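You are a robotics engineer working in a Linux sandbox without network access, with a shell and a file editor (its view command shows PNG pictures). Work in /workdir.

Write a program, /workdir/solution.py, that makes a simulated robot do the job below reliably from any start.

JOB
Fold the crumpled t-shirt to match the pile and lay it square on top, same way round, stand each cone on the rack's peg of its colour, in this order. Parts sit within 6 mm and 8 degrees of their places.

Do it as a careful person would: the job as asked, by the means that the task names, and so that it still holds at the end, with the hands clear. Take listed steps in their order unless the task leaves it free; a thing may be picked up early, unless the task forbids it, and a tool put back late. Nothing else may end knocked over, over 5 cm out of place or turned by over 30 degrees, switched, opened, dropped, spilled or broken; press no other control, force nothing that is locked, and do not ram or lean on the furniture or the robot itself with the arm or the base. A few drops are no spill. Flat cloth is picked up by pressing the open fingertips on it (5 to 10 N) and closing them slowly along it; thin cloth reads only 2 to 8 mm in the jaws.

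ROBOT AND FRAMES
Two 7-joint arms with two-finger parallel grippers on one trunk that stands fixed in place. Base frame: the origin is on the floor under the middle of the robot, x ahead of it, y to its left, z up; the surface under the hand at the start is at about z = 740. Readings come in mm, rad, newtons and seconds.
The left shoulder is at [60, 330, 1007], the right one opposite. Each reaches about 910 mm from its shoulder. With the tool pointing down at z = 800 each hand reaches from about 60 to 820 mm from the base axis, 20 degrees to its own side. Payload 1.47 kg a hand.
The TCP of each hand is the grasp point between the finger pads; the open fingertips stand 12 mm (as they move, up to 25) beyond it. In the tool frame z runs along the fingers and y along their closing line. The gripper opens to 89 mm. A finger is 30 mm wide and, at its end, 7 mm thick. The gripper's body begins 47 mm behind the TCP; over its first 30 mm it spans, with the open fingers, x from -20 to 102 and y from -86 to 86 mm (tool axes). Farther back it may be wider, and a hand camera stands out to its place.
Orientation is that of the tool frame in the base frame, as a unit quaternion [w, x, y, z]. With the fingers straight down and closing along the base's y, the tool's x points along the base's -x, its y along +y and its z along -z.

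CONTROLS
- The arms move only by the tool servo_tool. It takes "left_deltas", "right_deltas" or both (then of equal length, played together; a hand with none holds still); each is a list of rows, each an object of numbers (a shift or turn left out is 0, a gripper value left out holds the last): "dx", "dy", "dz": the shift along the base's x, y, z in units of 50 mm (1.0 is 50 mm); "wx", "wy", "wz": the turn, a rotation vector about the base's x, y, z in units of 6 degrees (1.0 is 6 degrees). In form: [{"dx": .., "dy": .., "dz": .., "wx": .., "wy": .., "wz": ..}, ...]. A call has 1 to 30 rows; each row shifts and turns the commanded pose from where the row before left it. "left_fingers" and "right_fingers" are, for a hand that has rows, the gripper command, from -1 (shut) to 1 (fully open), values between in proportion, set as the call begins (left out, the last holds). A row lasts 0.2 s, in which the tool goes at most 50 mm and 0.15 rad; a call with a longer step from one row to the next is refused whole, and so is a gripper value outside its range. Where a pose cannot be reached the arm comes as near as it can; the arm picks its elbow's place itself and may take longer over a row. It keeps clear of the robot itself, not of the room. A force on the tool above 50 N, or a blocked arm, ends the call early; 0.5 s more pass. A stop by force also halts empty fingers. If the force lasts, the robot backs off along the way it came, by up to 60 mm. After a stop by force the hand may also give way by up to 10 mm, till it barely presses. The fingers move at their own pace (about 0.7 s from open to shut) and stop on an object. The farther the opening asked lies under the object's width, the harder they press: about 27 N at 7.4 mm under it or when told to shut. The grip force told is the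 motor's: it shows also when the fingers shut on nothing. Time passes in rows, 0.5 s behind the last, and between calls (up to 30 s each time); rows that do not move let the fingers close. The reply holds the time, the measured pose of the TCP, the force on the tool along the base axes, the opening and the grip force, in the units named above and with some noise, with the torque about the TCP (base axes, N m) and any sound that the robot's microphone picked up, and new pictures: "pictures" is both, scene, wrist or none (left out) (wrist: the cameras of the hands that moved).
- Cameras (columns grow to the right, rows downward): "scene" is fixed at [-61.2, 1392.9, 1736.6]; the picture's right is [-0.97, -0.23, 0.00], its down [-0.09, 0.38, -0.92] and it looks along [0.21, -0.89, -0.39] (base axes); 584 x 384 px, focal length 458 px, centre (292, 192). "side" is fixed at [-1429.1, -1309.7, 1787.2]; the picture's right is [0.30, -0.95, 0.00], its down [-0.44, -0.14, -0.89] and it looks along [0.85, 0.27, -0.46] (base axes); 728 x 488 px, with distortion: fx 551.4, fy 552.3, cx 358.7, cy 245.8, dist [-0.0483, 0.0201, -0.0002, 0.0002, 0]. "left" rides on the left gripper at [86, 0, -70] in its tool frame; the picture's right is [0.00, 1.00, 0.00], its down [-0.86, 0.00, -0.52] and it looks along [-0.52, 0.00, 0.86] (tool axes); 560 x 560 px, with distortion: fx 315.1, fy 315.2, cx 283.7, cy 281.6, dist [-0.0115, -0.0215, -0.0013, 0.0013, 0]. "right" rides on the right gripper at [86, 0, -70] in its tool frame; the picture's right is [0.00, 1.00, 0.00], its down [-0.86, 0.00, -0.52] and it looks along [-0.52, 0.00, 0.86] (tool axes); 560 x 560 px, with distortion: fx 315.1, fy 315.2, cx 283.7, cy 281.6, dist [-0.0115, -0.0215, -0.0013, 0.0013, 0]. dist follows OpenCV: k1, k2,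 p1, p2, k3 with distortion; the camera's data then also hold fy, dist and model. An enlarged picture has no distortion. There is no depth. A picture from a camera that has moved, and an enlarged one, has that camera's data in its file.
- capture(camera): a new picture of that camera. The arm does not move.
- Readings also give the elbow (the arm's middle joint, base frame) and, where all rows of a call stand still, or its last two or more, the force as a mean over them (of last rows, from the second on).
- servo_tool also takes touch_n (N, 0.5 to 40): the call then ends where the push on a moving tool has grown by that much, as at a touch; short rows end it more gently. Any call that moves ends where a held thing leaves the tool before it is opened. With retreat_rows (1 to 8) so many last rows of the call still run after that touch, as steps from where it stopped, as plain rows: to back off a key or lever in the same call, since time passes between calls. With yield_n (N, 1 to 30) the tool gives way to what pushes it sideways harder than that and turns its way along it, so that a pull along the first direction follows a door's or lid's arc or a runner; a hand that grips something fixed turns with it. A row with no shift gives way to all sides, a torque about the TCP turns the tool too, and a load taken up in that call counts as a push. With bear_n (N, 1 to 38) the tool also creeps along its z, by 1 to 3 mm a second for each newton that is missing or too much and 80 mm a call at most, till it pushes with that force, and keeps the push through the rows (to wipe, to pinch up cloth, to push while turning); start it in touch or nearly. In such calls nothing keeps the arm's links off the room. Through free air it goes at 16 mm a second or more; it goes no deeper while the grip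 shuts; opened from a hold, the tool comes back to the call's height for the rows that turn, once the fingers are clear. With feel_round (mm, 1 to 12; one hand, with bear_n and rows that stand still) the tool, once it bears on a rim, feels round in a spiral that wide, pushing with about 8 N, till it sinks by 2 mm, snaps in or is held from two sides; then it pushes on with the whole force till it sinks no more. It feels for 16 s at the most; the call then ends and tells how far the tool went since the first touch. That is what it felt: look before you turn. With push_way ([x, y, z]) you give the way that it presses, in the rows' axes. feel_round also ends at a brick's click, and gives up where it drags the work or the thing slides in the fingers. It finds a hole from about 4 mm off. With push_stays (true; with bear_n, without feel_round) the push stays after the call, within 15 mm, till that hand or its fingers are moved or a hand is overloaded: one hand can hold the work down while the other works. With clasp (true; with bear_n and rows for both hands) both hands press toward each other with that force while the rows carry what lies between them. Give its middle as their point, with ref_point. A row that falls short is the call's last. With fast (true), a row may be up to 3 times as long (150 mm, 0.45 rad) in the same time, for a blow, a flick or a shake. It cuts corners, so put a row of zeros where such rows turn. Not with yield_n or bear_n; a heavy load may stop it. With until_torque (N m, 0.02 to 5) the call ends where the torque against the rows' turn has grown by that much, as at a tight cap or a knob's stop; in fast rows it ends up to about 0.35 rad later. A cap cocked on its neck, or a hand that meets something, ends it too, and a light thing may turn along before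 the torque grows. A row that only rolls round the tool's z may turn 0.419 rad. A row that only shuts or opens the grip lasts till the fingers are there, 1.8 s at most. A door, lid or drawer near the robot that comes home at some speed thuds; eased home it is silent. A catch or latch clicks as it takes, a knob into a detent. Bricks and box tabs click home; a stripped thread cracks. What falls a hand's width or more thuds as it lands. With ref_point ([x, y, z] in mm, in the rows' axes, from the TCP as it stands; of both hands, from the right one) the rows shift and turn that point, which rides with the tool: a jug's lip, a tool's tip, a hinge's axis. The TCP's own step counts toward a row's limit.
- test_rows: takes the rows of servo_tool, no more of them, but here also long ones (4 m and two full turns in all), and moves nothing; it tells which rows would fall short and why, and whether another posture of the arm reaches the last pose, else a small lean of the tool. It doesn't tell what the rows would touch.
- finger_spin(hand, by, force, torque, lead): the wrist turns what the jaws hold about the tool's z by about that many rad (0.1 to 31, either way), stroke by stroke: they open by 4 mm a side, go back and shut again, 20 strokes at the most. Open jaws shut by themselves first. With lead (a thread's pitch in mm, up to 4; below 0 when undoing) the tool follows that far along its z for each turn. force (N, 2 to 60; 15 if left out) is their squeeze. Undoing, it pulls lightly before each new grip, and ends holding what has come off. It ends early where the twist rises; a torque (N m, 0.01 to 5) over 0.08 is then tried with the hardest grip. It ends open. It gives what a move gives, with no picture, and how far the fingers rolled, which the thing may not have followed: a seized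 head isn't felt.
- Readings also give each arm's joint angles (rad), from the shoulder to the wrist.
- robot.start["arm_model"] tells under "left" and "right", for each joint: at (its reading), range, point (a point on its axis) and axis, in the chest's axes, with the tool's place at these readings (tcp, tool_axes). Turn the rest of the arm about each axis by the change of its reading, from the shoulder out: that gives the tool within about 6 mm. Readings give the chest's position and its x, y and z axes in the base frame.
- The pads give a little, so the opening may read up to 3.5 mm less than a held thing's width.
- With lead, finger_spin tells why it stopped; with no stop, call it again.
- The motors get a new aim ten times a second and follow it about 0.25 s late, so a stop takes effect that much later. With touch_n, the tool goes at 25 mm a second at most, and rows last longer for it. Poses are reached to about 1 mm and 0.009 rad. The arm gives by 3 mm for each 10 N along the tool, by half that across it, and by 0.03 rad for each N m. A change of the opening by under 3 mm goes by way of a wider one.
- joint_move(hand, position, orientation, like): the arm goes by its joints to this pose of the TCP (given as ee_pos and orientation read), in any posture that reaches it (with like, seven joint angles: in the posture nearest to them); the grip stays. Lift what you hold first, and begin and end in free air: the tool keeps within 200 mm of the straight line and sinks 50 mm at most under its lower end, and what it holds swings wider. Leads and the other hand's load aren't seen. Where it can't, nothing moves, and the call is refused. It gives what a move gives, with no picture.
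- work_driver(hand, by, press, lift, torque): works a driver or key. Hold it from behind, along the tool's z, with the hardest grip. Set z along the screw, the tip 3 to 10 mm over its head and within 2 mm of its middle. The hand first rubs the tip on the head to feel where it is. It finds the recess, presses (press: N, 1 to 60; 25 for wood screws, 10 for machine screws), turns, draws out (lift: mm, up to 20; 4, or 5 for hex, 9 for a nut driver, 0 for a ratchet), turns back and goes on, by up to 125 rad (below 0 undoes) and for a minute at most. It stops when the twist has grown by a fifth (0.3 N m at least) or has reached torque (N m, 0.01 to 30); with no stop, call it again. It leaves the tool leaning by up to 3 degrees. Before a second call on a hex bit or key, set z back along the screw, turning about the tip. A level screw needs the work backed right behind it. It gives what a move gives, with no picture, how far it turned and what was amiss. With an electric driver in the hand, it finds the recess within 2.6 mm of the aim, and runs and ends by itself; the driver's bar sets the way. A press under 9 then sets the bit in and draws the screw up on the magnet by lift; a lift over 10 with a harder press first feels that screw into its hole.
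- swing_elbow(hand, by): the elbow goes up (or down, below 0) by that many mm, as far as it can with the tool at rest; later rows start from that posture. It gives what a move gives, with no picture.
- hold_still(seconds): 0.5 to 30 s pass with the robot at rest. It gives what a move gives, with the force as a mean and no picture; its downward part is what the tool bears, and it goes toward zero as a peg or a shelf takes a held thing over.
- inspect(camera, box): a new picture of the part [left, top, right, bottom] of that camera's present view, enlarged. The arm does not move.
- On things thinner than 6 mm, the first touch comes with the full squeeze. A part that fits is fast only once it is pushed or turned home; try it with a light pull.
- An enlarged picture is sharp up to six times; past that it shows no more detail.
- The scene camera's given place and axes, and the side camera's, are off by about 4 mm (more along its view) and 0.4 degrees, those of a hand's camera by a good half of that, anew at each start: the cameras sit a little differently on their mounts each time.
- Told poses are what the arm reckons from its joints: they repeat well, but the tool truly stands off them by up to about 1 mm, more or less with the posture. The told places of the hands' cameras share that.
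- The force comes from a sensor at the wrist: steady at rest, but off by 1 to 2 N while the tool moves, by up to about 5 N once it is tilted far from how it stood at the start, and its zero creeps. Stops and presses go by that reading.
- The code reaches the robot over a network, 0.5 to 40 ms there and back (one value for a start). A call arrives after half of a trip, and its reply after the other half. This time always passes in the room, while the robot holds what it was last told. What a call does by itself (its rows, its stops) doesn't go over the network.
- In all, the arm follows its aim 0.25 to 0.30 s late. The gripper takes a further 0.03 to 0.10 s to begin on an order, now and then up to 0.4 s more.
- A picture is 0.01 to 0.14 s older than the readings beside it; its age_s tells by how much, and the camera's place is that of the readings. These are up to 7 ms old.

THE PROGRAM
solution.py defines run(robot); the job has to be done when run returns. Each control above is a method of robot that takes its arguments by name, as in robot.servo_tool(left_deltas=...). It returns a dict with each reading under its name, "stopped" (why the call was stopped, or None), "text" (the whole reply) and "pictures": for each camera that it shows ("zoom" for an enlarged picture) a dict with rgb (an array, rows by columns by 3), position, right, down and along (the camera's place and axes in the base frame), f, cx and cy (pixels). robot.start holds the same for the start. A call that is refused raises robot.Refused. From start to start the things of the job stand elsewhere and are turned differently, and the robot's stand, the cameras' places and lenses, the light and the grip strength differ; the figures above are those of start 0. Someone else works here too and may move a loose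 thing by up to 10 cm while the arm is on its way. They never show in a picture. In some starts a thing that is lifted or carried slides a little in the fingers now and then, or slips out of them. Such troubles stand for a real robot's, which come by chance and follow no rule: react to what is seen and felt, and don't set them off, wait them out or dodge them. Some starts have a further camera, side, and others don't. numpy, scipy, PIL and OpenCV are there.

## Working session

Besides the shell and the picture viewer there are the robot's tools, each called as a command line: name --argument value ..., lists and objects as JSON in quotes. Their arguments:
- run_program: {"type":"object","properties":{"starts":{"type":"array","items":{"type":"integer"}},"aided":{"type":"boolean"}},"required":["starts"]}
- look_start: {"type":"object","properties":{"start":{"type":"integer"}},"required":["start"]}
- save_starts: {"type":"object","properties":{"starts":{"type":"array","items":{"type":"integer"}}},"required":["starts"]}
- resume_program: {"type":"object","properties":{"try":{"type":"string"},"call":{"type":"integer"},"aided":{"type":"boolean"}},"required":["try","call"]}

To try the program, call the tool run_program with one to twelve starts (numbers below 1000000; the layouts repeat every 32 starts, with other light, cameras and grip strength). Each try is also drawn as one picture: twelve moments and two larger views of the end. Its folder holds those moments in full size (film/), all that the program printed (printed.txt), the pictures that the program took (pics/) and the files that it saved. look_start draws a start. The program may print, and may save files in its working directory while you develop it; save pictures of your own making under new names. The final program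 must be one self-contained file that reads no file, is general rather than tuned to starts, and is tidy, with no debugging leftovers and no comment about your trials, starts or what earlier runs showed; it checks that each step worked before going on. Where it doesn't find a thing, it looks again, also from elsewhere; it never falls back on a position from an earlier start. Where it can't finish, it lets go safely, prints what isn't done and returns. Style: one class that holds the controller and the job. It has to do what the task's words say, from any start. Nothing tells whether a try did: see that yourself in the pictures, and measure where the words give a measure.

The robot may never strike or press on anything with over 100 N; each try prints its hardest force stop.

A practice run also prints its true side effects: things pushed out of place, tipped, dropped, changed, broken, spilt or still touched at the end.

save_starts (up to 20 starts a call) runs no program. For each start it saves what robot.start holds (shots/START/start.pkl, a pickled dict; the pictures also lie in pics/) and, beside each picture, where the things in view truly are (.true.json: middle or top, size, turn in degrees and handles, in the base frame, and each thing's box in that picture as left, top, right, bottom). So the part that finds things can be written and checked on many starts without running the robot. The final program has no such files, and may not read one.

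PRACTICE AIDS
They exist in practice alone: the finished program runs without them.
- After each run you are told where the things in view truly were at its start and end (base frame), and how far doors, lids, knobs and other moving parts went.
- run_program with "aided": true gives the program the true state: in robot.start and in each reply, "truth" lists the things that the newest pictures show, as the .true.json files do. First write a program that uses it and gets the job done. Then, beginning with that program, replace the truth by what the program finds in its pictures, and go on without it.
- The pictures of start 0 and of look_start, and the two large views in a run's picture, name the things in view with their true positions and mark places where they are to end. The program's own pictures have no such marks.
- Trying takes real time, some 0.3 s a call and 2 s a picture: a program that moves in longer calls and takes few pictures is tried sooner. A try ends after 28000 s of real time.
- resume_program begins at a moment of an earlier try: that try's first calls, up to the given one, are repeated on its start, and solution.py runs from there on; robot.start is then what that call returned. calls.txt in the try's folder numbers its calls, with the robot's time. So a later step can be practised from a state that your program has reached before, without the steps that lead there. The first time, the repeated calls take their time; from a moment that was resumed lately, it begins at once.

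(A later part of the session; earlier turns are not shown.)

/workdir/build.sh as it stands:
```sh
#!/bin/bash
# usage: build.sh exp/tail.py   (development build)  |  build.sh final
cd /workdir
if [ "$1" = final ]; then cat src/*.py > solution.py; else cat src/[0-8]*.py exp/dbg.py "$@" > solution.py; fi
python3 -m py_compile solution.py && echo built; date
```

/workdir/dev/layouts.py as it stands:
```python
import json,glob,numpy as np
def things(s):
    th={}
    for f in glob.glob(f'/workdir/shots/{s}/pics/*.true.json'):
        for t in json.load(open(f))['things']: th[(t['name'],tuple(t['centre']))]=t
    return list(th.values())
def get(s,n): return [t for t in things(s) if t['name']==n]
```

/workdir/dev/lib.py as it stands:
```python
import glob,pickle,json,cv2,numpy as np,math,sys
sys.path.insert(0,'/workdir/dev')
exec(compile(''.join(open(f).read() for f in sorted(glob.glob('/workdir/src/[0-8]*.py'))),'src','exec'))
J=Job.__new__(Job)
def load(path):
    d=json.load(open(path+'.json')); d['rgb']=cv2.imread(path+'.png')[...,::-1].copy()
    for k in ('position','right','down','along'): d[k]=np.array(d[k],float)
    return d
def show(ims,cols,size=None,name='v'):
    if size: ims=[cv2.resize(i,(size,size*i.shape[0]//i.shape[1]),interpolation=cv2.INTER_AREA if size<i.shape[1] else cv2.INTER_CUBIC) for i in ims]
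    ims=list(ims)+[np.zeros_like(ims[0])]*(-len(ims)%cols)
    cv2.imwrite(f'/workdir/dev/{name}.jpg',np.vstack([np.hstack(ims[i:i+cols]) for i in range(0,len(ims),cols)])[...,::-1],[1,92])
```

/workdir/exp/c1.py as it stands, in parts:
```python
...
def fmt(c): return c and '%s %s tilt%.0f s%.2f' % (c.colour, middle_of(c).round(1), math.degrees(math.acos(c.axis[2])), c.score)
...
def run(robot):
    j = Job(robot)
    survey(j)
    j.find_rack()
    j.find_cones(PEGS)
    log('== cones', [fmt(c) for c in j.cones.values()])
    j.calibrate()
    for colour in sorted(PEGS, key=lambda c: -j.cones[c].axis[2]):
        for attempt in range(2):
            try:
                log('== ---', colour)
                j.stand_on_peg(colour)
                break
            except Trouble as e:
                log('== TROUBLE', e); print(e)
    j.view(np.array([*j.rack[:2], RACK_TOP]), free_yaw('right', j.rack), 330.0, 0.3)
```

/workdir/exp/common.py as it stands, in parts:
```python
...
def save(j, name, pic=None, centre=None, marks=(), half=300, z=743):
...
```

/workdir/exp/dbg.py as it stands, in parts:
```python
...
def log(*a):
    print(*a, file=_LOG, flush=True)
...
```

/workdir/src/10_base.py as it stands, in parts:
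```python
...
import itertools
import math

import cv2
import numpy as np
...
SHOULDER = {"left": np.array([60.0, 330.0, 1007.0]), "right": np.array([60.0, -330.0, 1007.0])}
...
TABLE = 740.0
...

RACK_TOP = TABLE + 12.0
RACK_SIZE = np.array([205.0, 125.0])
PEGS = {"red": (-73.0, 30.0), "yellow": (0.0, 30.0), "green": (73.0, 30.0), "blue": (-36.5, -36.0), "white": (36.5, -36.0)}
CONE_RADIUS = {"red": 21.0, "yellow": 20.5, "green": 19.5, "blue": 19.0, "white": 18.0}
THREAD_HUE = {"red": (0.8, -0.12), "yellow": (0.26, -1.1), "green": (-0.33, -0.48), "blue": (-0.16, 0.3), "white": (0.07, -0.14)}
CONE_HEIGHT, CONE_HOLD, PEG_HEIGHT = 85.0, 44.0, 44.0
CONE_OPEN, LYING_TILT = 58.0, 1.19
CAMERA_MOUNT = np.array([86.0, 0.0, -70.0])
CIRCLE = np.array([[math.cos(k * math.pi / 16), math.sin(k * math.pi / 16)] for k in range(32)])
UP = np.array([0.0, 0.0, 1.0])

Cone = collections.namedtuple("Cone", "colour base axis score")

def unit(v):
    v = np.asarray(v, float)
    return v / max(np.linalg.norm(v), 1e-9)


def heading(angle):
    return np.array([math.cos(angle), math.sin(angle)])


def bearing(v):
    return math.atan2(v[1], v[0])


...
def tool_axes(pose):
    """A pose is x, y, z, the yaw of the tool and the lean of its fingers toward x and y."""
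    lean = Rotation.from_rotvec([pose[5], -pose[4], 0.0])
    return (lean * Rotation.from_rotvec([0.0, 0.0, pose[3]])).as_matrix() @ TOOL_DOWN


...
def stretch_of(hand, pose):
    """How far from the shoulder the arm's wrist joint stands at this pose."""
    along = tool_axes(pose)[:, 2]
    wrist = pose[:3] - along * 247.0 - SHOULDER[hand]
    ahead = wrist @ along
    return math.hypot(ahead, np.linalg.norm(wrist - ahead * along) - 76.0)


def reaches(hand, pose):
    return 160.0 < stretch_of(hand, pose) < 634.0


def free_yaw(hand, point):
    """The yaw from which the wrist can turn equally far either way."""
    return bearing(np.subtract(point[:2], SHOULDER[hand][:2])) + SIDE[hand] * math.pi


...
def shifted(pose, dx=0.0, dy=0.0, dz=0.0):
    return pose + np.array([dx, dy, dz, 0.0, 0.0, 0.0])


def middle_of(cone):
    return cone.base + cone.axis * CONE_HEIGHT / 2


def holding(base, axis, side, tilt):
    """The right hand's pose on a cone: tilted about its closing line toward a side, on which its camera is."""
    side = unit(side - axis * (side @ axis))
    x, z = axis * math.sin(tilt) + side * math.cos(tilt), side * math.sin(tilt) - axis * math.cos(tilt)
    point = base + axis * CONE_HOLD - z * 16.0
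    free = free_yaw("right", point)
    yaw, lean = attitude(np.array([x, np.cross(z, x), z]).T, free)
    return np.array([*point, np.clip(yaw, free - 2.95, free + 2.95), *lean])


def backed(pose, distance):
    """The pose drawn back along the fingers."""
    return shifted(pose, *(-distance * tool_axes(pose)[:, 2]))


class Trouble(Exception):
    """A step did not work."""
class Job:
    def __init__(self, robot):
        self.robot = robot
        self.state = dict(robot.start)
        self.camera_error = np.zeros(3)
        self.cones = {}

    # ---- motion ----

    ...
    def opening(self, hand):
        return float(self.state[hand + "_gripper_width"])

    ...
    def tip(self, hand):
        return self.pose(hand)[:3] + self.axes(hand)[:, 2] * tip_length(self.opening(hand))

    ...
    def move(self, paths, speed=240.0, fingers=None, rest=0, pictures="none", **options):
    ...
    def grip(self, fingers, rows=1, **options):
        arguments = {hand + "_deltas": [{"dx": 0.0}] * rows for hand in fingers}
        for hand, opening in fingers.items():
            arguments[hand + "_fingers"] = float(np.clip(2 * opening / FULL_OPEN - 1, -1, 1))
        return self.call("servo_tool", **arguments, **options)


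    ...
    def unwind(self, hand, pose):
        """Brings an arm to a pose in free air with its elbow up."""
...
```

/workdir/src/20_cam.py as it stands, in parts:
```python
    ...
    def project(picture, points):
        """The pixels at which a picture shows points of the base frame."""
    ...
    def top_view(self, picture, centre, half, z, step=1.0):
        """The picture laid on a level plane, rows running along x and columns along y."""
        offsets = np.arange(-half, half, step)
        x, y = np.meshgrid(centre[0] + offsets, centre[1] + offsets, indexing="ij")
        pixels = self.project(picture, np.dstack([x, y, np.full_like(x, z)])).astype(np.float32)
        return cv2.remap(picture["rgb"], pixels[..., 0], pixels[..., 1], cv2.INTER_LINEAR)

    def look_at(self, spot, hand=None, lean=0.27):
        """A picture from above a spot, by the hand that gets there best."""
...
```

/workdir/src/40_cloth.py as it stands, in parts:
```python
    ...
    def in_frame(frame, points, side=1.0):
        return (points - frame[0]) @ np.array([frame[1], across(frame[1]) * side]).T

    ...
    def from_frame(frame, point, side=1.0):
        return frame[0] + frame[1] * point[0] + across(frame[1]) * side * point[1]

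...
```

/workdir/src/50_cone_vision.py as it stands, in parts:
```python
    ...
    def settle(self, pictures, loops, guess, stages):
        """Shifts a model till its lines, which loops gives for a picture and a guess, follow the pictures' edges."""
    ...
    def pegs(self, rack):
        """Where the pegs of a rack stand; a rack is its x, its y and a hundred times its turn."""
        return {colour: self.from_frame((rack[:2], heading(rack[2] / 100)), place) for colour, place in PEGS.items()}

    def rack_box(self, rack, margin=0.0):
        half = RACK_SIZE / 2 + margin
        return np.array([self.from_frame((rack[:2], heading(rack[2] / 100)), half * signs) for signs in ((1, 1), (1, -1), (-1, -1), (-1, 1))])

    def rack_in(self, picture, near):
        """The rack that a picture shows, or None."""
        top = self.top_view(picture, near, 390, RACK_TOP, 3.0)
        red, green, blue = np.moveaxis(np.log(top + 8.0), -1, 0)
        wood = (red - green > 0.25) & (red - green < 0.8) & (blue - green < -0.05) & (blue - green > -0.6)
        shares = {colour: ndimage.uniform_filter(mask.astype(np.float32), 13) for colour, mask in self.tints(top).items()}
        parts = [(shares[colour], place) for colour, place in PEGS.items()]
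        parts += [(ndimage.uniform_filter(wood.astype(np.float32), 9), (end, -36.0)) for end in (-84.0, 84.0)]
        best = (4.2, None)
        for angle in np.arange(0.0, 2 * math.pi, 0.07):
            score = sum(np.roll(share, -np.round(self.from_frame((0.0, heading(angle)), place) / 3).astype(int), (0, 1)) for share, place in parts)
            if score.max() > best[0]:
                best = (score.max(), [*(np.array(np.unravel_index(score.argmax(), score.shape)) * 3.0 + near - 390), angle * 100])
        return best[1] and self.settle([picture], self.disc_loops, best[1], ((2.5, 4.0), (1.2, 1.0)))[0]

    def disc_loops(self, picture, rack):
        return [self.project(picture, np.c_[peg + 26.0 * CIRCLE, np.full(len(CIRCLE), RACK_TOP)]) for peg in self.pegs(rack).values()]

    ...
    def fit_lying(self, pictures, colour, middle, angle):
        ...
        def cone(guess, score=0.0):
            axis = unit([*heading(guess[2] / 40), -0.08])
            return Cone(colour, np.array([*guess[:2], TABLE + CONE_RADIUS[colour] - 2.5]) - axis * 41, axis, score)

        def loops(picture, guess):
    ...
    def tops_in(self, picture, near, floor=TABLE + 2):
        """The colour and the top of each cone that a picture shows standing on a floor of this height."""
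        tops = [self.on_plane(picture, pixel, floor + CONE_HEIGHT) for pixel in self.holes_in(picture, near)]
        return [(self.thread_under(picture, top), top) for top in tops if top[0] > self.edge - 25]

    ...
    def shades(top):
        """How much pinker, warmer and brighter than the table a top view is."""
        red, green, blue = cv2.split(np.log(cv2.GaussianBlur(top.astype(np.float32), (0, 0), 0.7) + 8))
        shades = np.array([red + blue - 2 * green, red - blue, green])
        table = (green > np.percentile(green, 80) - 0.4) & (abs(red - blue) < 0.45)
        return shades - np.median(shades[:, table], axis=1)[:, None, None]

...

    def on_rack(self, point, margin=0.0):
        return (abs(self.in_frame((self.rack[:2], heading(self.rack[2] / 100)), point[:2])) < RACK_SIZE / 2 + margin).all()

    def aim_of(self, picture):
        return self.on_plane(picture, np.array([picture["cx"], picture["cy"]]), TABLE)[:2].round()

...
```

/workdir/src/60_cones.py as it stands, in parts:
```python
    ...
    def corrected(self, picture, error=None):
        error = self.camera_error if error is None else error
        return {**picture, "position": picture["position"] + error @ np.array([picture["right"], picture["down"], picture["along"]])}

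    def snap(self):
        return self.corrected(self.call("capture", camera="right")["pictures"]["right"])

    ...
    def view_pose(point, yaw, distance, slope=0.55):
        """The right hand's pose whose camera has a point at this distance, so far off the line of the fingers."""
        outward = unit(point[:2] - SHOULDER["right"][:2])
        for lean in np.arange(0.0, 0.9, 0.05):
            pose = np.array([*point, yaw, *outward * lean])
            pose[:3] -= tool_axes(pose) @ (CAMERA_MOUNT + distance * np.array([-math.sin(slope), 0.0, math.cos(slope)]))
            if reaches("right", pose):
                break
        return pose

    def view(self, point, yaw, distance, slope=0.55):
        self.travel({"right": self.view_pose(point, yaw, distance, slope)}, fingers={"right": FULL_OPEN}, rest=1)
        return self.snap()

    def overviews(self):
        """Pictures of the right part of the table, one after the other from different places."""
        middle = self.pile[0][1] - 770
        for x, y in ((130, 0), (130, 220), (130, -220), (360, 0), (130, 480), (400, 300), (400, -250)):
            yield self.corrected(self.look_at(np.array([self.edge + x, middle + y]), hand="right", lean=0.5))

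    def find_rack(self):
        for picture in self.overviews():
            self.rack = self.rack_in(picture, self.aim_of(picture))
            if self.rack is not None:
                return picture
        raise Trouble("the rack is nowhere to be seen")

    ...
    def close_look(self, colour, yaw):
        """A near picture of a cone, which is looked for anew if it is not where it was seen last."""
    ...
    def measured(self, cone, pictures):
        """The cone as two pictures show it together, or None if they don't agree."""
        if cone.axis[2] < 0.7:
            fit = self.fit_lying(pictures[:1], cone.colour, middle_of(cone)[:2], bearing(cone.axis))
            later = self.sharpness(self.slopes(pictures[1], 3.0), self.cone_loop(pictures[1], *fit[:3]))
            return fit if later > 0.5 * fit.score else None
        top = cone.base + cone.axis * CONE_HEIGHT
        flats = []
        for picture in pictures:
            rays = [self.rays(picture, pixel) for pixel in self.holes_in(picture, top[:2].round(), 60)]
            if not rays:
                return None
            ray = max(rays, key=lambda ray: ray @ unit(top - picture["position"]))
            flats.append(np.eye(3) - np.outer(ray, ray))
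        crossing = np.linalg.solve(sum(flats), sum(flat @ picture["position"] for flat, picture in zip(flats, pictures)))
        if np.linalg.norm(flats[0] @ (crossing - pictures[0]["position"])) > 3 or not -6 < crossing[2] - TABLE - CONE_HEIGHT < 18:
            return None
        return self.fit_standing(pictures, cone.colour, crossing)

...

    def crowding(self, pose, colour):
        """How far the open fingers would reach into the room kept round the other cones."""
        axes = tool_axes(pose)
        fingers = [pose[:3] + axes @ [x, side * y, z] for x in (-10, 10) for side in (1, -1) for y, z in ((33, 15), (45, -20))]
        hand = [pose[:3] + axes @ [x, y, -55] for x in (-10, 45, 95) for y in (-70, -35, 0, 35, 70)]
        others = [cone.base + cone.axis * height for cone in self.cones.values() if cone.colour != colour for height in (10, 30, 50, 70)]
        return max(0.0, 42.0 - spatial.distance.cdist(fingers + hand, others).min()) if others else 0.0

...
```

```bash
cd /workdir && grep -B14 -A3 'TROUBLE' runs/020_start1/log.txt | cut -c1-200; echo; grep -A24 -- '--- red' runs/020_start24/log.txt | cut -c1-170; grep -h 'STOP' runs/020*/log.txt | cut -c1-200 | awk '{print $5,$6,$7,$8,$9,$10}' | head -60 | column -c 200
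```

```text
#83 se3 t135 | R 555,-226,815 y-206 l0,-0 w49.5 F0,0,-0 J-0.5,0.4,0.7  
#84 se5 t136 | R 555,-227,944 y-206 l0,-0 w49.5 F0,0,-1 J-0.6,0.2,0.8  
== --- green
#85 se4 t138 | R 356,-131,917 y-157 l-0,-0 w88.5 F0,0,-0 J-0.3,-0.5,0.8  
#86 ca0 t138  
#87 se13 t142 | R 313,-144,866 y-88 l1,-26 w57.7 F0,0,-0 J-0.2,-0.2,1.0  
#88 ca0 t142  
== measured green [ 313.6 -152.6  756.9] tilt95 s0.70 | was green [ 313.6 -152.6  756.9] tilt95 s0.70 | true ([311.0, -154.0, 756.0], 94, 4.0)
#89 se2 t143 | R 312,-115,829 y-88 l1,-26 w57.7 F0,1,-0 J-0.2,0.1,1.1  
#90 se14 t146 | R 313,-144,770 y-88 l1,-26 w57.7 F0,0,-0 J-0.2,0.3,1.0  
#91 se2 t147 | R 314,-144,770 y-88 l1,-26 w43.7 F0,0,-0 J-0.2,0.3,1.0  
#92 se1 t148 | R 313,-144,770 y-88 l1,-26 w34.3 F-0,0,-0 J-0.2,0.3,1.0  
#93 se5 t150 | R 314,-145,895 y-88 l1,-26 w34.3 F0,0,-1 J-0.2,-0.3,1.0  
#94 se23 t155 | R 526,19,826 y-162 l65,21 w0.0 F0,1,-0 J-1.5,-1.0,2.3 STOP stopped in row 23 (right hand): the held thing left the tool; the commanded pose is now th ['heard: thud']
== TROUBLE the cone got away
== --- green
#95 se2 t157 | R 525,20,899 y-162 l65,21 w0.0 F0,0,-0 J-1.4,-0.8,2.1  
#96 se5 t159 | R 364,-131,917 y-157 l-0,0 w88.5 F0,0,-0 J-0.3,-0.4,0.8  

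== --- red
#16 se6 t21 | R 390,-477,944 y-111 l0,-0 w88.8 F0,0,-0 J-2.3,0.8,2.1  
#17 jo0 t25 | R 390,-478,945 y-111 l0,0 w88.8 F0,-0,0 J0.4,-0.5,-0.8  
#18 ca0 t25  
#19 se10 t28 | R 369,-525,897 y-180 l-0,0 w57.9 F0,0,0 J0.1,-0.3,-0.7  
#20 ca0 t28  
== measured red [ 367.3 -529.   778.8] tilt0 s0.76 | was red [ 368.8 -525.2  784.5] tilt0 s0.78 | true ([366.0, -528.0, 782.0], 0, -22.0)
#21 se2 t29 | R 367,-529,862 y-180 l0,0 w57.9 F0,0,-0 J0.1,-0.2,-0.7  
#22 se14 t32 | R 368,-529,796 y-180 l-0,-0 w57.9 F0,0,0 J0.2,-0.0,-0.8  
#23 se2 t34 | R 368,-529,796 y-180 l-0,-0 w44.1 F0,0,0 J0.2,-0.0,-0.8  
#24 se1 t35 | R 368,-529,796 y-180 l-0,-0 w36.9 F0,0,0 J0.2,-0.0,-0.8  
#25 se5 t37 | R 368,-529,920 y-180 l-0,-0 w36.9 F0,0,-1 J0.2,-0.4,-0.7  
#26 se9 t40 | R 669,-445,991 y-190 l0,-0 w36.9 F0,0,-0 J0.2,0.6,-0.5  
#27 ho0 t41  
#28 ca0 t41  
== rack [ 724.1 -453.7  572.1] ([721.0, -456.0, 768.0], 0, -33.0)
#29 se5 t42 | R 679,-389,866 y-180 l0,0 w36.9 F0,0,0 J0.3,0.7,-0.5  
#30 se12 t45 | R 679,-390,843 y-180 l0,-0 w36.9 F0,0,-0 J0.3,0.7,-0.5  
#31 se5 t47 | R 678,-389,819 y-180 l0,-0 w36.9 F0,0,-0 J0.2,0.7,-0.5  
#32 se8 t49 | R 679,-389,811 y-180 l0,-0 w36.9 F0,0,0 J0.2,0.7,-0.4 STOP stopped in row 8 (right hand): the force on the tool changed by as much as was asked; the  
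#33 se1 t50 | R 679,-389,812 y-180 l0,-0 w36.9 F0,1,-0 J0.2,0.7,-0.4  
#34 se3 t51 | R 679,-389,812 y-180 l0,-0 w50.4 F0,0,0 J0.2,0.7,-0.4  
#35 se6 t54 | R 679,-389,942 y-180 l0,-0 w50.4 F0,0,0 J0.2,0.6,-0.5  
== --- yellow
#36 se5 t55 | R 513,-484,944 y-111 l0,-0 w88.5 F0,0,0 J0.1,0.1,-0.4  bash: column: command not found
```

```bash
cd /workdir && ls runs/020_start24/pics | head -30 | tr '\n' ' '; cat > dev/tc.py <<'E'
exec(open('/workdir/dev/lib.py').read())
from layouts import get
import re
for z in (752,754,755.5,757):
  RACK_TOP=z; out=[]
  for run in sorted(glob.glob('/workdir/runs/020_start*')):
    s=int(run.split('start')[1]); L=open(run+'/log.txt').read().split('== calibrated')[0]
    ns=re.findall(r'#(\d+) ca0',L)[-3:]
    P=[load(f'{run}/pics/{int(n):03d}_right') for n in ns]; t=get(s,'peg rack')[0]
    J.camera_error=np.zeros(3)
    racks=[J.rack_in(p,np.array(t['centre'][:2])) for p in P]
    best,sc=J.settle(P,lambda p,g:J.disc_loops(J.corrected(p,g[3:]),g[:3]),[*np.mean(racks,0)[:2],racks[1][2],0,0,0],((2.5,2.0),(1.2,1.0),(1.0,0.5),(1.0,0.5)))
    out.append([*(best[:2]-t['centre'][:2]),*best[3:],sc*100])
  print(z,np.mean(out,0).round(1),np.std(out,0).round(1))
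  if z==755.5: print(np.round(out,1))
E
python3 dev/tc.py
```

```text
000_left.json 000_left.png 000_right.json 000_right.png 000_scene.json 000_scene.png 000_side.json 000_side.png 001_left.json 001_left.png 001_right.json 001_right.png 004_left.json 004_left.png 006_right.json 006_right.png 008_right.json 008_right.png 011_right.json 011_right.png 013_right.json 013_right.png 015_right.json 015_right.png 018_right.json 018_right.png 022_right.json 022_right.png 024_right.json 024_right.png Traceback (most recent call last):
  File "/workdir/dev/tc.py", line 9, in <module>
    P=[load(f'{run}/pics/{int(n):03d}_right') for n in ns]; t=get(s,'peg rack')[0]
       ~~~~^^^^^^^^^^^^^^^^^^^^^^^^^^^^^^^^^^
  File "<string>", line 6, in load
FileNotFoundError: [Errno 2] No such file or directory: '/workdir/runs/020_start1/pics/009_right.json'
```

```bash
cd /workdir && python3 - <<'E'
s=open('dev/tc.py').read()
s=s.replace("""    ns=re.findall(r'#(\\d+) ca0',L)[-3:]
    P=[load(f'{run}/pics/{int(n):03d}_right') for n in ns]""","""    n=len(re.findall(r'#(\\d+) ca0',L)); fs=[f[:-4] for f in sorted(glob.glob(run+'/pics/*.png')) if int(f.split('/')[-1][:3])>1]
    P=[load(f) for f in fs[n-3:n]]""")
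open('dev/tc.py','w').write(s)
E
python3 dev/tc.py; head -12 runs/020_start24/calls.txt | cut -c1-100
```

```text
752 [ 2.9  0.1 -0.  -2.7 -0.1 68.2] [0.7 1.9 1.3 2.2 1.4 1. ]
754 [ 2.9  0.1 -0.  -1.7 -1.8 68.2] [0.7 1.9 1.3 2.2 1.4 1. ]
755.5 [ 2.9  0.1 -0.  -0.9 -3.1 68.2] [0.7 1.9 1.3 2.2 1.4 1. ]
[[ 1.7 -1.1  0.1 -3.6 -1.7 67.3]
 [ 2.6  0.9  1.5 -0.6 -3.8 70.3]
 [ 3.4  1.5  0.3 -4.1 -3.  68.3]
 [ 2.9  1.9  1.1  1.1 -4.8 67.9]
 [ 3.2 -3.5 -2.5  0.5 -4.1 67.8]
 [ 3.7  1.1 -0.5  1.2 -0.9 67.8]]
757 [ 2.9  0.1 -0.  -0.2 -4.4 68.2] [0.6 1.9 1.3 2.2 1.4 1. ]
1 3.3 s servo_tool
2 5.7 s servo_tool
3 5.7 s capture
4 7.4 s servo_tool
5 7.4 s capture
6 9.1 s servo_tool
7 9.1 s capture
8 11.7 s servo_tool
9 11.7 s capture
10 14.1 s servo_tool
11 14.1 s capture
12 16.4 s servo_tool
```

```bash
cd /workdir && cat > dev/tc2.py <<'E'
exec(open('/workdir/dev/lib.py').read())
from layouts import get
import re
RACK_TOP=755.7; out=[]
for run in sorted(glob.glob('/workdir/runs/020_start*')):
    s=int(run.split('start')[1]); L=open(run+'/log.txt').read().split('== calibrated')[0]
    n=len(re.findall(r'#(\d+) ca0',L)); fs=[f[:-4] for f in sorted(glob.glob(run+'/pics/*.png')) if int(f.split('/')[-1][:3])>1]
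    P=[load(f) for f in fs[n-3:n]]; t=get(s,'peg rack')[0]
    racks=[J.rack_in(p,np.array(t['centre'][:2])) for p in P]
    def loops(p,g):
        pl=[(-g[5],g[6]),(0,g[6]),(g[5],g[6]),(-g[8],-g[6]),(g[8],-g[6])]
        q=J.corrected(p,np.array([g[3],g[4],0]))
        return [J.project(q,np.c_[J.from_frame((g[:2],heading(g[2]/100)),a)+g[7]*CIRCLE,np.full(32,RACK_TOP)]) for a in pl]
    best,sc=J.settle(P,loops,[*t['centre'][:2],racks[1][2],0,0,73,33,26,36.5],((2.5,2.0),(1.2,1.0),(1.0,0.5),(1.0,0.5),(1.0,0.3)))
    out.append([*(best[:2]-t['centre'][:2]),*best[3:],sc*100])
print(np.round(out,1)); print(np.mean(out,0).round(1))
E
python3 dev/tc2.py
```

```text
[[-0.7  0.9  0.2 -3.7 72.2 32.1 26.2 36.  68.9]
 [-0.7  0.3  1.5 -0.9 71.7 31.9 26.  35.7 72.1]
 [ 0.2  0.6  0.4 -4.3 71.7 31.9 26.  35.8 70.4]
 [ 0.7 -0.5  1.   0.7 71.4 31.8 25.9 35.6 69.1]
 [ 1.3 -1.  -2.4  0.2 71.7 31.8 26.  35.7 69.2]
 [ 0.9 -0.  -0.6  1.2 72.2 32.1 26.3 36.1 69.5]]
[ 0.3  0.   0.  -1.1 71.8 31.9 26.1 35.8 69.9]
```

```bash
cd /workdir && grep -A9 -- '--- white' runs/020_start7/log.txt | cut -c1-150; grep -h SHORT runs/020*/log.txt | cut -c1-220; grep -c 'jo0' runs/020*/log.txt
python3 - <<'E'
b=open('/workdir/src/10_base.py').read()
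b=b.replace("RACK_TOP = TABLE + 12.0","RACK_TOP = TABLE + 15.5")
b=b.replace('''{"red": (-73.0, 30.0), "yellow": (0.0, 30.0), "green": (73.0, 30.0), "blue": (-36.5, -36.0), "white": (36.5, -36.0)}''','''{"red": (-72.0, 32.0), "yellow": (0.0, 32.0), "green": (72.0, 32.0), "blue": (-36.0, -32.0), "white": (36.0, -32.0)}''')
b=b.replace("85.0, 44.0, 44.0","85.0, 40.0, 40.0")
b=b.replace("point = base + axis * CONE_HOLD - z * 16.0","point = base + axis * CONE_HOLD - z * (12.0 + 10.0 * math.cos(tilt))")
b=b.replace("        self.cones = {}\n","        self.cones = {}\n        self.blocked = []\n")
b=b.replace('''def holding(''','''def lying_cone(colour, middle, angle, score=1.0):
    axis = unit([*heading(angle), -0.08])
    return Cone(colour, np.array([*middle, TABLE + CONE_RADIUS[colour] - 2.5]) - axis * 41, axis, score)


def holding(''')
open('/workdir/src/10_base.py','w').write(b)
s=open('/workdir/src/50_cone_vision.py').read()
s=s.replace("(end, -36.0)) for end","(end, -34.0)) for end")
s=s.replace('''            axis = unit([*heading(guess[2] / 40), -0.08])
            return Cone(colour, np.array([*guess[:2], TABLE + CONE_RADIUS[colour] - 2.5]) - axis * 41, axis, score)
''','''            return lying_cone(colour, guess[:2], guess[2] / 40, score)
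''')
a=s.index("    def rack_box("); c=s.index("    def rack_in(")
s=s[:a]+'''    def rack_gap(self, points):
        """How far points are from the rack's board."""
        flat = self.in_frame((self.rack[:2], heading(self.rack[2] / 100)), points)
        return np.linalg.norm(np.maximum(abs(flat) - RACK_SIZE / 2, 0.0), axis=-1)

'''+s[c:]
a=s.index("    def on_rack("); c=s.index("    def aim_of(")
s=s[:a]+s[c:]
open('/workdir/src/50_cone_vision.py','w').write(s)

s=open('/workdir/src/60_cones.py').read()
s=s.replace("not -6 < crossing[2] - TABLE - CONE_HEIGHT < 18","not -7 < crossing[2] - TABLE - CONE_HEIGHT < 23")
a=s.index("    def crowding(");
s=s[:a]+'''    def awkwardness(self, pose, colour):
        """What speaks against a pose: other cones and pegs in the way, the robot's own body, a failed try."""
        axes = tool_axes(pose)
        fingers = [pose[:3] + axes @ [x, side * y, z] for x in (-10, 10) for side in (1, -1) for y, z in ((33, 15), (45, -20))]
        hand = [pose[:3] + axes @ [x, y, z] for x in (-12, 25, 60, 95) for y in (-62, -30, 0, 30, 62) for z in (-55, -85)]
        others = [cone.base + cone.axis * height for cone in self.cones.values() if cone.colour != colour for height in (10, 30, 50, 68)]
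        others += [self.peg_base(other) + UP * 18 for other in PEGS if other != colour]
        cost = max(0.0, 40.0 - spatial.distance.cdist(fingers + hand, others).min())
        cost += 20.0 * max(0.0, abs(pose[3] - free_yaw("right", pose)) - 2.4)
        cost += 0.5 * max(0.0, 240.0 - np.linalg.norm((pose[:3] + axes @ CAMERA_MOUNT)[:2]))
        cost += 0.2 * max(0.0, 370.0 - np.linalg.norm((pose[:3] - axes[:, 2] * 247.0)[:2])) * np.linalg.norm(pose[4:])
        cost += 40.0 * sum(np.linalg.norm((pose - failed) * [1, 1, 1, 60, 150, 150]) < 40 for failed in self.blocked)
        return cost + 1000.0 * (max(stretch_of("right", pose), stretch_of("right", shifted(pose, dz=125))) > 634.0)

    def standing_hold(self, cone, tilt):
        """How awkward the best pose for holding a standing cone is, and that pose."""
        poses = [holding(cone.base, cone.axis, np.array([*heading(angle), 0.0]), tilt) for angle in np.arange(-3.0, 3.01, 0.15)]
        return min(((self.awkwardness(pose, cone.colour) + 2 * abs(pose[3] + math.pi), pose) for pose in poses), key=first_of)

    def hold_for(self, cone, goal):
        """How awkward it is to take a cone that is to stand at a goal, the pose for it and its tilt."""
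        if cone.axis[2] < 0.7:
            poses = {tilt: holding(cone.base, cone.axis, -UP * np.sign(tilt), tilt) for tilt in (LYING_TILT, math.pi / 2, -math.pi / 2)}
            return min(((self.awkwardness(pose, cone.colour) + 4 * (tilt != LYING_TILT), pose, tilt) for tilt, pose in poses.items()), key=first_of)
        for tilt in (0.0, 0.12, 0.24, 0.36, 0.48):
            cost, pose = self.standing_hold(cone, tilt)
            if cost + self.standing_hold(cone._replace(base=goal, axis=UP), tilt)[0] < 1000:
                break
        return cost, pose, tilt

    def lower(self, pose, speed=25.0):
        """Moves the right hand gently to a pose and tells how far short of it a touch has stopped it."""
        self.move({"right": pose}, speed, touch_n=5)
        return np.linalg.norm(self.pose("right")[:3] - pose[:3])

    def carry_cone(self, colour, path, speed=200.0):
        self.move({"right": path}, speed)
        if self.opening("right") < 16:
            self.cones[colour] = Cone(colour, np.array([*self.tip("right")[:2], TABLE]), UP, 0.0)
            raise Trouble("the %s cone got away" % colour)

    def take_cone(self, colour, goal):
        """Takes a cone up and tells the tilt at which it is held."""
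        for turn in (1.2, -1.0, 1.5):
            yaw = self.hold_for(self.cones[colour], goal)[1][3]
            first = self.close_look(colour, np.clip(yaw - math.copysign(1.0, yaw + math.pi) * turn, -math.pi - 1.6, -math.pi + 1.6))
            pose = self.hold_for(self.cones[colour], goal)[1]
            self.move({"right": shifted(pose, dz=95 if self.cones[colour].axis[2] > 0.7 else 125)}, 300.0, fingers={"right": CONE_OPEN}, rest=1)
            cone = self.measured(self.cones[colour], [first, self.snap()])
            if cone is not None:
                break
        else:
            raise Trouble("the %s cone can't be made out" % colour)
        self.cones[colour] = cone
        _, pose, tilt = self.hold_for(cone, goal)
        self.move({"right": [shifted(pose, dz=self.pose("right")[2] - pose[2]), shifted(pose, dz=70)]})
        short = self.lower(pose) if cone.axis[2] < 0.7 else max(self.lower(backed(pose, 60)), 0.0) * 0 + self.lower(pose)
        if short > 3:
            self.move({"right": shifted(self.pose("right"), dz=4 if short < 14 else 100)})
        if short >= 14:
            self.blocked.append(pose)
            raise Trouble("something is in the fingers' way at the %s cone" % colour)
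        self.grip({"right": 44.0}, rows=2)
        self.grip({"right": 0.0})
        self.carry_cone(colour, [shifted(self.pose("right"), dz=20), shifted(self.pose("right"), dz=125)], 150.0)
        return tilt

    def release(self, cone):
        """Lowers the held cone till it stands or lies, lets go and draws back."""
        self.lower(shifted(self.pose("right"), dz=-40), 12.0)
        self.move({"right": shifted(self.pose("right"), dz=1.5)})
        self.grip({"right": CONE_OPEN - 8}, rows=3)
        pose = backed(self.pose("right"), 60)
        self.move({"right": [pose, shifted(pose, dz=70)]}, 150.0)
        self.cones[cone.colour] = cone

    def set_down(self, colour, spot, tilt):
        """Stands the held cone on a free spot of the table or, if it is held square across, lays it there."""
        cone, azimuth = Cone(colour, np.array([*spot, TABLE]), UP, 1.0), bearing(spot - SHOULDER["right"][:2])
        if abs(tilt) > LYING_TILT:
            cone = lying_cone(colour, spot, azimuth + 0.9)
            pose = holding(cone.base, cone.axis, -UP * np.sign(tilt), tilt)
        elif tilt == LYING_TILT:
            pose = holding(cone.base, UP, np.array([*heading(azimuth / 2), 0.0]), tilt)
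        else:
            pose = self.standing_hold(cone, tilt)[1]
        self.carry_cone(colour, [shifted(pose, dz=125), shifted(pose, dz=24)])
        self.release(cone)

    def lane_spot(self, colour):
        """A spot in the empty lane where a cone can be stood up, with room behind it for the hand."""
        others = np.array([middle_of(cone)[:2] for cone in self.cones.values() if cone.colour != colour] + list(self.pegs(self.rack).values()))
        spots = [np.array([max(self.edge + 200, x), self.far_lane + y]) for x in (540.0, 490.0) for y in (-90, -45, 0, 40)]
        return max(spots, key=lambda spot: min(170.0, spatial.distance.cdist([spot, spot - [150, 50]], others).min()) - 0.05 * abs(spot[1]))

    def parking_spot(self, picture, colour):
        """A free spot of the table to the right of the lane."""
        near = self.aim_of(picture) + [150.0, 0.0]
        pink, warm, bright = self.shades(self.top_view(picture, near, 420, TABLE, 4.0))
        free = ndimage.binary_closing((abs(pink) < 0.07) & (abs(warm) < 0.16) & (bright > -0.6))
        spots = np.moveaxis(np.indices(free.shape), 0, -1) * 4.0 + near - 420
        room = np.minimum(4.0 * ndimage.distance_transform_edt(free), self.rack_gap(spots) - 10)
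        for cone in self.cones.values():
            room = np.minimum(room, np.linalg.norm(spots - middle_of(cone)[:2], axis=-1) - (25 if cone.axis[2] > 0.7 else 45))
        allowed = ((spots[..., 0] > self.edge + 60) & (spots[..., 1] < self.lane - 345)
                   & (abs(np.linalg.norm(spots - SHOULDER["right"][:2], axis=-1) - 440) < 200))
        worth = np.minimum(room, 65.0) - 0.03 * np.linalg.norm(spots - self.cones[colour].base[:2], axis=-1) - 1000.0 * ~allowed
        return spots[np.unravel_index(worth.argmax(), worth.shape)]

    def take_upright(self, colour, goal):
        """Takes a cone so that it hangs plumb; one that lay or leant is first stood up in the lane."""
        for _ in range(4):
            tilt = self.take_cone(colour, goal)
            if self.cones[colour].axis[2] > 0.999:
                return tilt
            self.set_down(colour, self.lane_spot(colour), tilt)
        raise Trouble("the %s cone won't stand" % colour)

    def peg_base(self, colour):
        return np.array([*self.pegs(self.rack)[colour], RACK_TOP])

    def stand_on_peg(self, colour):
        tilt = self.take_upright(colour, self.peg_base(colour))
        middle = np.array([*self.rack[:2], RACK_TOP])
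        self.carry_cone(colour, self.view_pose(middle, free_yaw("right", middle), 310.0, 0.1))
        rack = self.rack_in(self.snap(), middle[:2].round())
        if rack is None:
            self.set_down(colour, self.lane_spot(colour), tilt)
            self.find_rack()
            raise Trouble("the rack has moved")
        self.rack = rack
        cone = Cone(colour, self.peg_base(colour), UP, 1.0)
        pose = self.standing_hold(cone, tilt)[1]
        self.carry_cone(colour, [shifted(pose, dz=115), shifted(pose, dz=PEG_HEIGHT + 15)])
        if self.lower(shifted(pose, dz=PEG_HEIGHT - 12), 12.0) > 4:
            self.grip({"right": 0.0}, rows=2, bear_n=8, feel_round=7, push_way=[0, 0, -1])
        here = self.pose("right")
        if here[2] > pose[2] + 12 and self.lower(shifted(here, dz=pose[2] + 10 - here[2])) > 14:
            self.carry_cone(colour, shifted(self.pose("right"), dz=90))
            self.set_down(colour, self.lane_spot(colour), tilt)
            raise Trouble("the %s cone missed its peg" % colour)
        self.release(cone)

    def racked(self):
        """The colours of the cones that are seen standing on their pegs."""
        done = set()
        for turn in (0.0, 0.9, -0.9):
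            middle = np.array([*self.rack[:2], RACK_TOP + 40])
            picture = self.view(middle, free_yaw("right", middle) + turn, 320.0, 0.5)
            rack = self.rack_in(picture, middle[:2].round())
            self.rack = self.rack if rack is None else rack
            done |= {colour for colour, top in self.tops_in(picture, middle[:2].round(), RACK_TOP)
                     if np.linalg.norm(top[:2] - self.peg_base(colour)[:2]) < 9}
            if len(done) == len(PEGS):
                break
        return done

    def work_through(self, colours, step):
        """Does a step for each of these cones, the handiest first; tells with which it didn't work."""
        waiting, failures = set(colours), collections.Counter()
        while waiting - {colour for colour in failures if failures[colour] > 3}:
            colour = min(sorted(waiting), key=lambda colour: 100 * failures[colour] + 6 * self.cones[colour].axis[2]
                         + self.hold_for(self.cones[colour], self.cones[colour].base)[0])
            try:
                step(colour)
                waiting.remove(colour)
            except Trouble:
                failures[colour] += 1
        return waiting

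    def clear_lane(self):
        """Stands the cones that the shirt would sweep over out of its way."""
        def park(colour):
            spot = self.parking_spot(next(self.overviews()), colour)
            self.set_down(colour, spot, self.take_upright(colour, np.array([*spot, TABLE])))

        self.work_through([colour for colour, cone in self.cones.items()
                           if max(cone.base[1], (cone.base + cone.axis * CONE_HEIGHT)[1]) > self.lane - 310], park)

    def rack_cones(self):
        """Stands every cone on its peg and tells the colours of those that are not there in the end."""
        waiting = set(PEGS)
        for _ in range(3):
            hopeless = self.work_through(waiting, self.stand_on_peg)
            waiting = set(PEGS) - self.racked()
            if waiting <= hopeless:
                break
        return waiting
'''
s=s.replace('''        self.move({"right": [shifted(pose, dz=self.pose("right")[2] - pose[2]), shifted(pose, dz=70)]})
        short = self.lower(pose) if cone.axis[2] < 0.7 else max(self.lower(backed(pose, 60)), 0.0) * 0 + self.lower(pose)
''','''        above = shifted(pose, dz=85) if cone.axis[2] < 0.7 else shifted(pose, *cone.axis * 62)
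        self.move({"right": [shifted(above, dz=self.pose("right")[2] - above[2]), above]})
        short = self.lower(pose)
''')
s=s.replace("key=first_of","key=FIRST")
open('/workdir/src/60_cones.py','w').write(s)
b=open('/workdir/src/10_base.py').read()
b=b.replace("import math\n","import math\nimport operator\n").replace("UP = np.array([0.0, 0.0, 1.0])\n","UP = np.array([0.0, 0.0, 1.0])\nFIRST = operator.itemgetter(0)\n")
open('/workdir/src/10_base.py','w').write(b)
c=open('/workdir/exp/c1.py').read()
c=c[:c.index("    for colour in sorted(PEGS")]+'''    j.clear_lane()
    log('== cleared', [fmt(c) for c in j.cones.values()])
    j.look_at(np.array([j.edge + 200, j.lane - 400]), hand='right', lean=0.5); save(j, 'cleared', centre=[j.edge + 270, j.lane - 400], half=450, marks=[np.array([x, j.lane - 310]) for x in range(200, 800, 10)])
    print('left over', j.rack_cones())
_T = Trouble.__init__
Trouble.__init__ = lambda self, m: (_T(self, m), log('== TROUBLE', m), print(m))[0]
'''
open('/workdir/exp/c1.py','w').write(c)
E
./build.sh exp/common.py exp/c1.py
```

```text
== --- white
#71 se5 t102 | R 274,-268,946 y-103 l0,-0 w89.0 F-0,-0,0 J0.1,-0.9,0.1  
#72 ca0 t102  
#73 se30 t109 | R 263,-316,896 y-326 l-6,-4 w57.9 F-0,-0,0 J-0.9,-1.3,0.9  
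#74 ca0 t109  
== measured white [ 260.  -321.7  778.2] tilt0 s0.46 | was white [ 260.8 -316.9  784.5] tilt0 s0.49 | true ([260.0, -322.0, 782.0], 0, 127.0)
#75 se30 t115 | R 262,-321,893 y-93 l-6,0 w57.9 F0,-0,0 J-0.0,-0.8,0.1  
#76 se11 t118 | R 270,-325,862 y-16 l-7,2 w57.9 F-0,0,0 J0.3,-0.8,-0.3  
#77 se14 t121 | R 263,-322,795 y-17 l-6,2 w57.9 F-0,-0,1 J0.3,-0.6,-0.4  
#78 se2 t123 | R 263,-322,795 y-17 l-6,2 w44.2 F-0,-0,0 J0.3,-0.6,-0.4  
#139 se7 t227 | R 524,45,925 y-132 l27,9 w88.9 F0,0,-0 J-2.3,-0.6,3.1  ['right SHORT: row 4 (row 4: joint 3, 7 at its end (1 is at the shoulder); short by 10.0 mm and 0.122 ']
#111 se14 t170 | R 291,-342,813 y-49 l17,-20 w58.0 F0,0,1 J1.1,-1.4,-1.2  ["right SHORT: row 5 (row 5: the arm would meet the robot's body; short by 5.0 mm and 0.0 rad)"]
#118 se14 t180 | R 291,-342,812 y-49 l17,-20 w58.0 F0,0,0 J1.1,-1.5,-1.2  ["right SHORT: row 5 (row 5: the arm would meet the robot's body; short by 5.0 mm and 0.0 rad)"]
runs/020_start1/log.txt:2
runs/020_start18/log.txt:0
runs/020_start20/log.txt:2
runs/020_start24/log.txt:1
runs/020_start28/log.txt:0
runs/020_start7/log.txt:1
built
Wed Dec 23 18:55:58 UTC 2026
```

```bash
cd /workdir && python3 - <<'E'
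s=open('/workdir/src/60_cones.py').read()
s=s.replace('''            if reaches("right", pose):
                break
        return pose''','''            if stretch_of("right", pose) < 630.0:
                break
        return pose''')
a=s.index("    def carry_cone("); c=s.index("    def take_cone(")
s=s[:a]+'''    def reach(self, pose, speed=240.0, **options):
        """Takes the right hand to a pose high in the air, in another posture of the arm if need be."""
        if not self.move({"right": pose}, speed, **options)["stopped"] and np.linalg.norm((self.pose("right") - pose) * POSE_SCALE) > 8:
            self.unwind("right", pose)

    def carry_cone(self, colour, high, low=None):
        """Carries a cone to a high pose, then down to a low one, and checks that it is still held."""
        self.reach(high, 200.0)
        if low is not None and self.opening("right") > 16:
            self.move({"right": low}, 200.0)
        if self.opening("right") < 16:
            self.cones[colour] = Cone(colour, np.array([*self.tip("right")[:2], TABLE]), UP, 0.0)
            raise Trouble("the %s cone got away" % colour)

'''+s[c:]
s=s.replace('''self.move({"right": shifted(pose, dz=95 if self.cones[colour].axis[2] > 0.7 else 125)}, 300.0,''','''self.reach(shifted(pose, dz=100 if self.cones[colour].axis[2] > 0.7 else 135), 300.0,''')
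s=s.replace('''        self.carry_cone(colour, [shifted(self.pose("right"), dz=20), shifted(self.pose("right"), dz=125)], 150.0)
''','''        self.move({"right": shifted(self.pose("right"), dz=25)}, 100.0)
        self.carry_cone(colour, shifted(self.pose("right"), dz=110))
''')
s=s.replace("self.carry_cone(colour, [shifted(pose, dz=125), shifted(pose, dz=24)])","self.carry_cone(colour, shifted(pose, dz=125), shifted(pose, dz=24))")
s=s.replace("self.carry_cone(colour, [shifted(pose, dz=115), shifted(pose, dz=PEG_HEIGHT + 15)])","self.carry_cone(colour, shifted(pose, dz=115), shifted(pose, dz=PEG_HEIGHT + 15))")
s=s.replace("(pose - failed) * [1, 1, 1, 60, 150, 150]","(pose - failed) * POSE_SCALE")
open('/workdir/src/60_cones.py','w').write(s)
b=open('/workdir/src/10_base.py').read()
b=b.replace("FIRST = ","POSE_SCALE = np.array([1.0, 1.0, 1.0, 60.0, 150.0, 150.0])\nFIRST = ")
open('/workdir/src/10_base.py','w').write(b)
E
./build.sh exp/common.py exp/c1.py
```

```text
built
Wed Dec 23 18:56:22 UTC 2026
```

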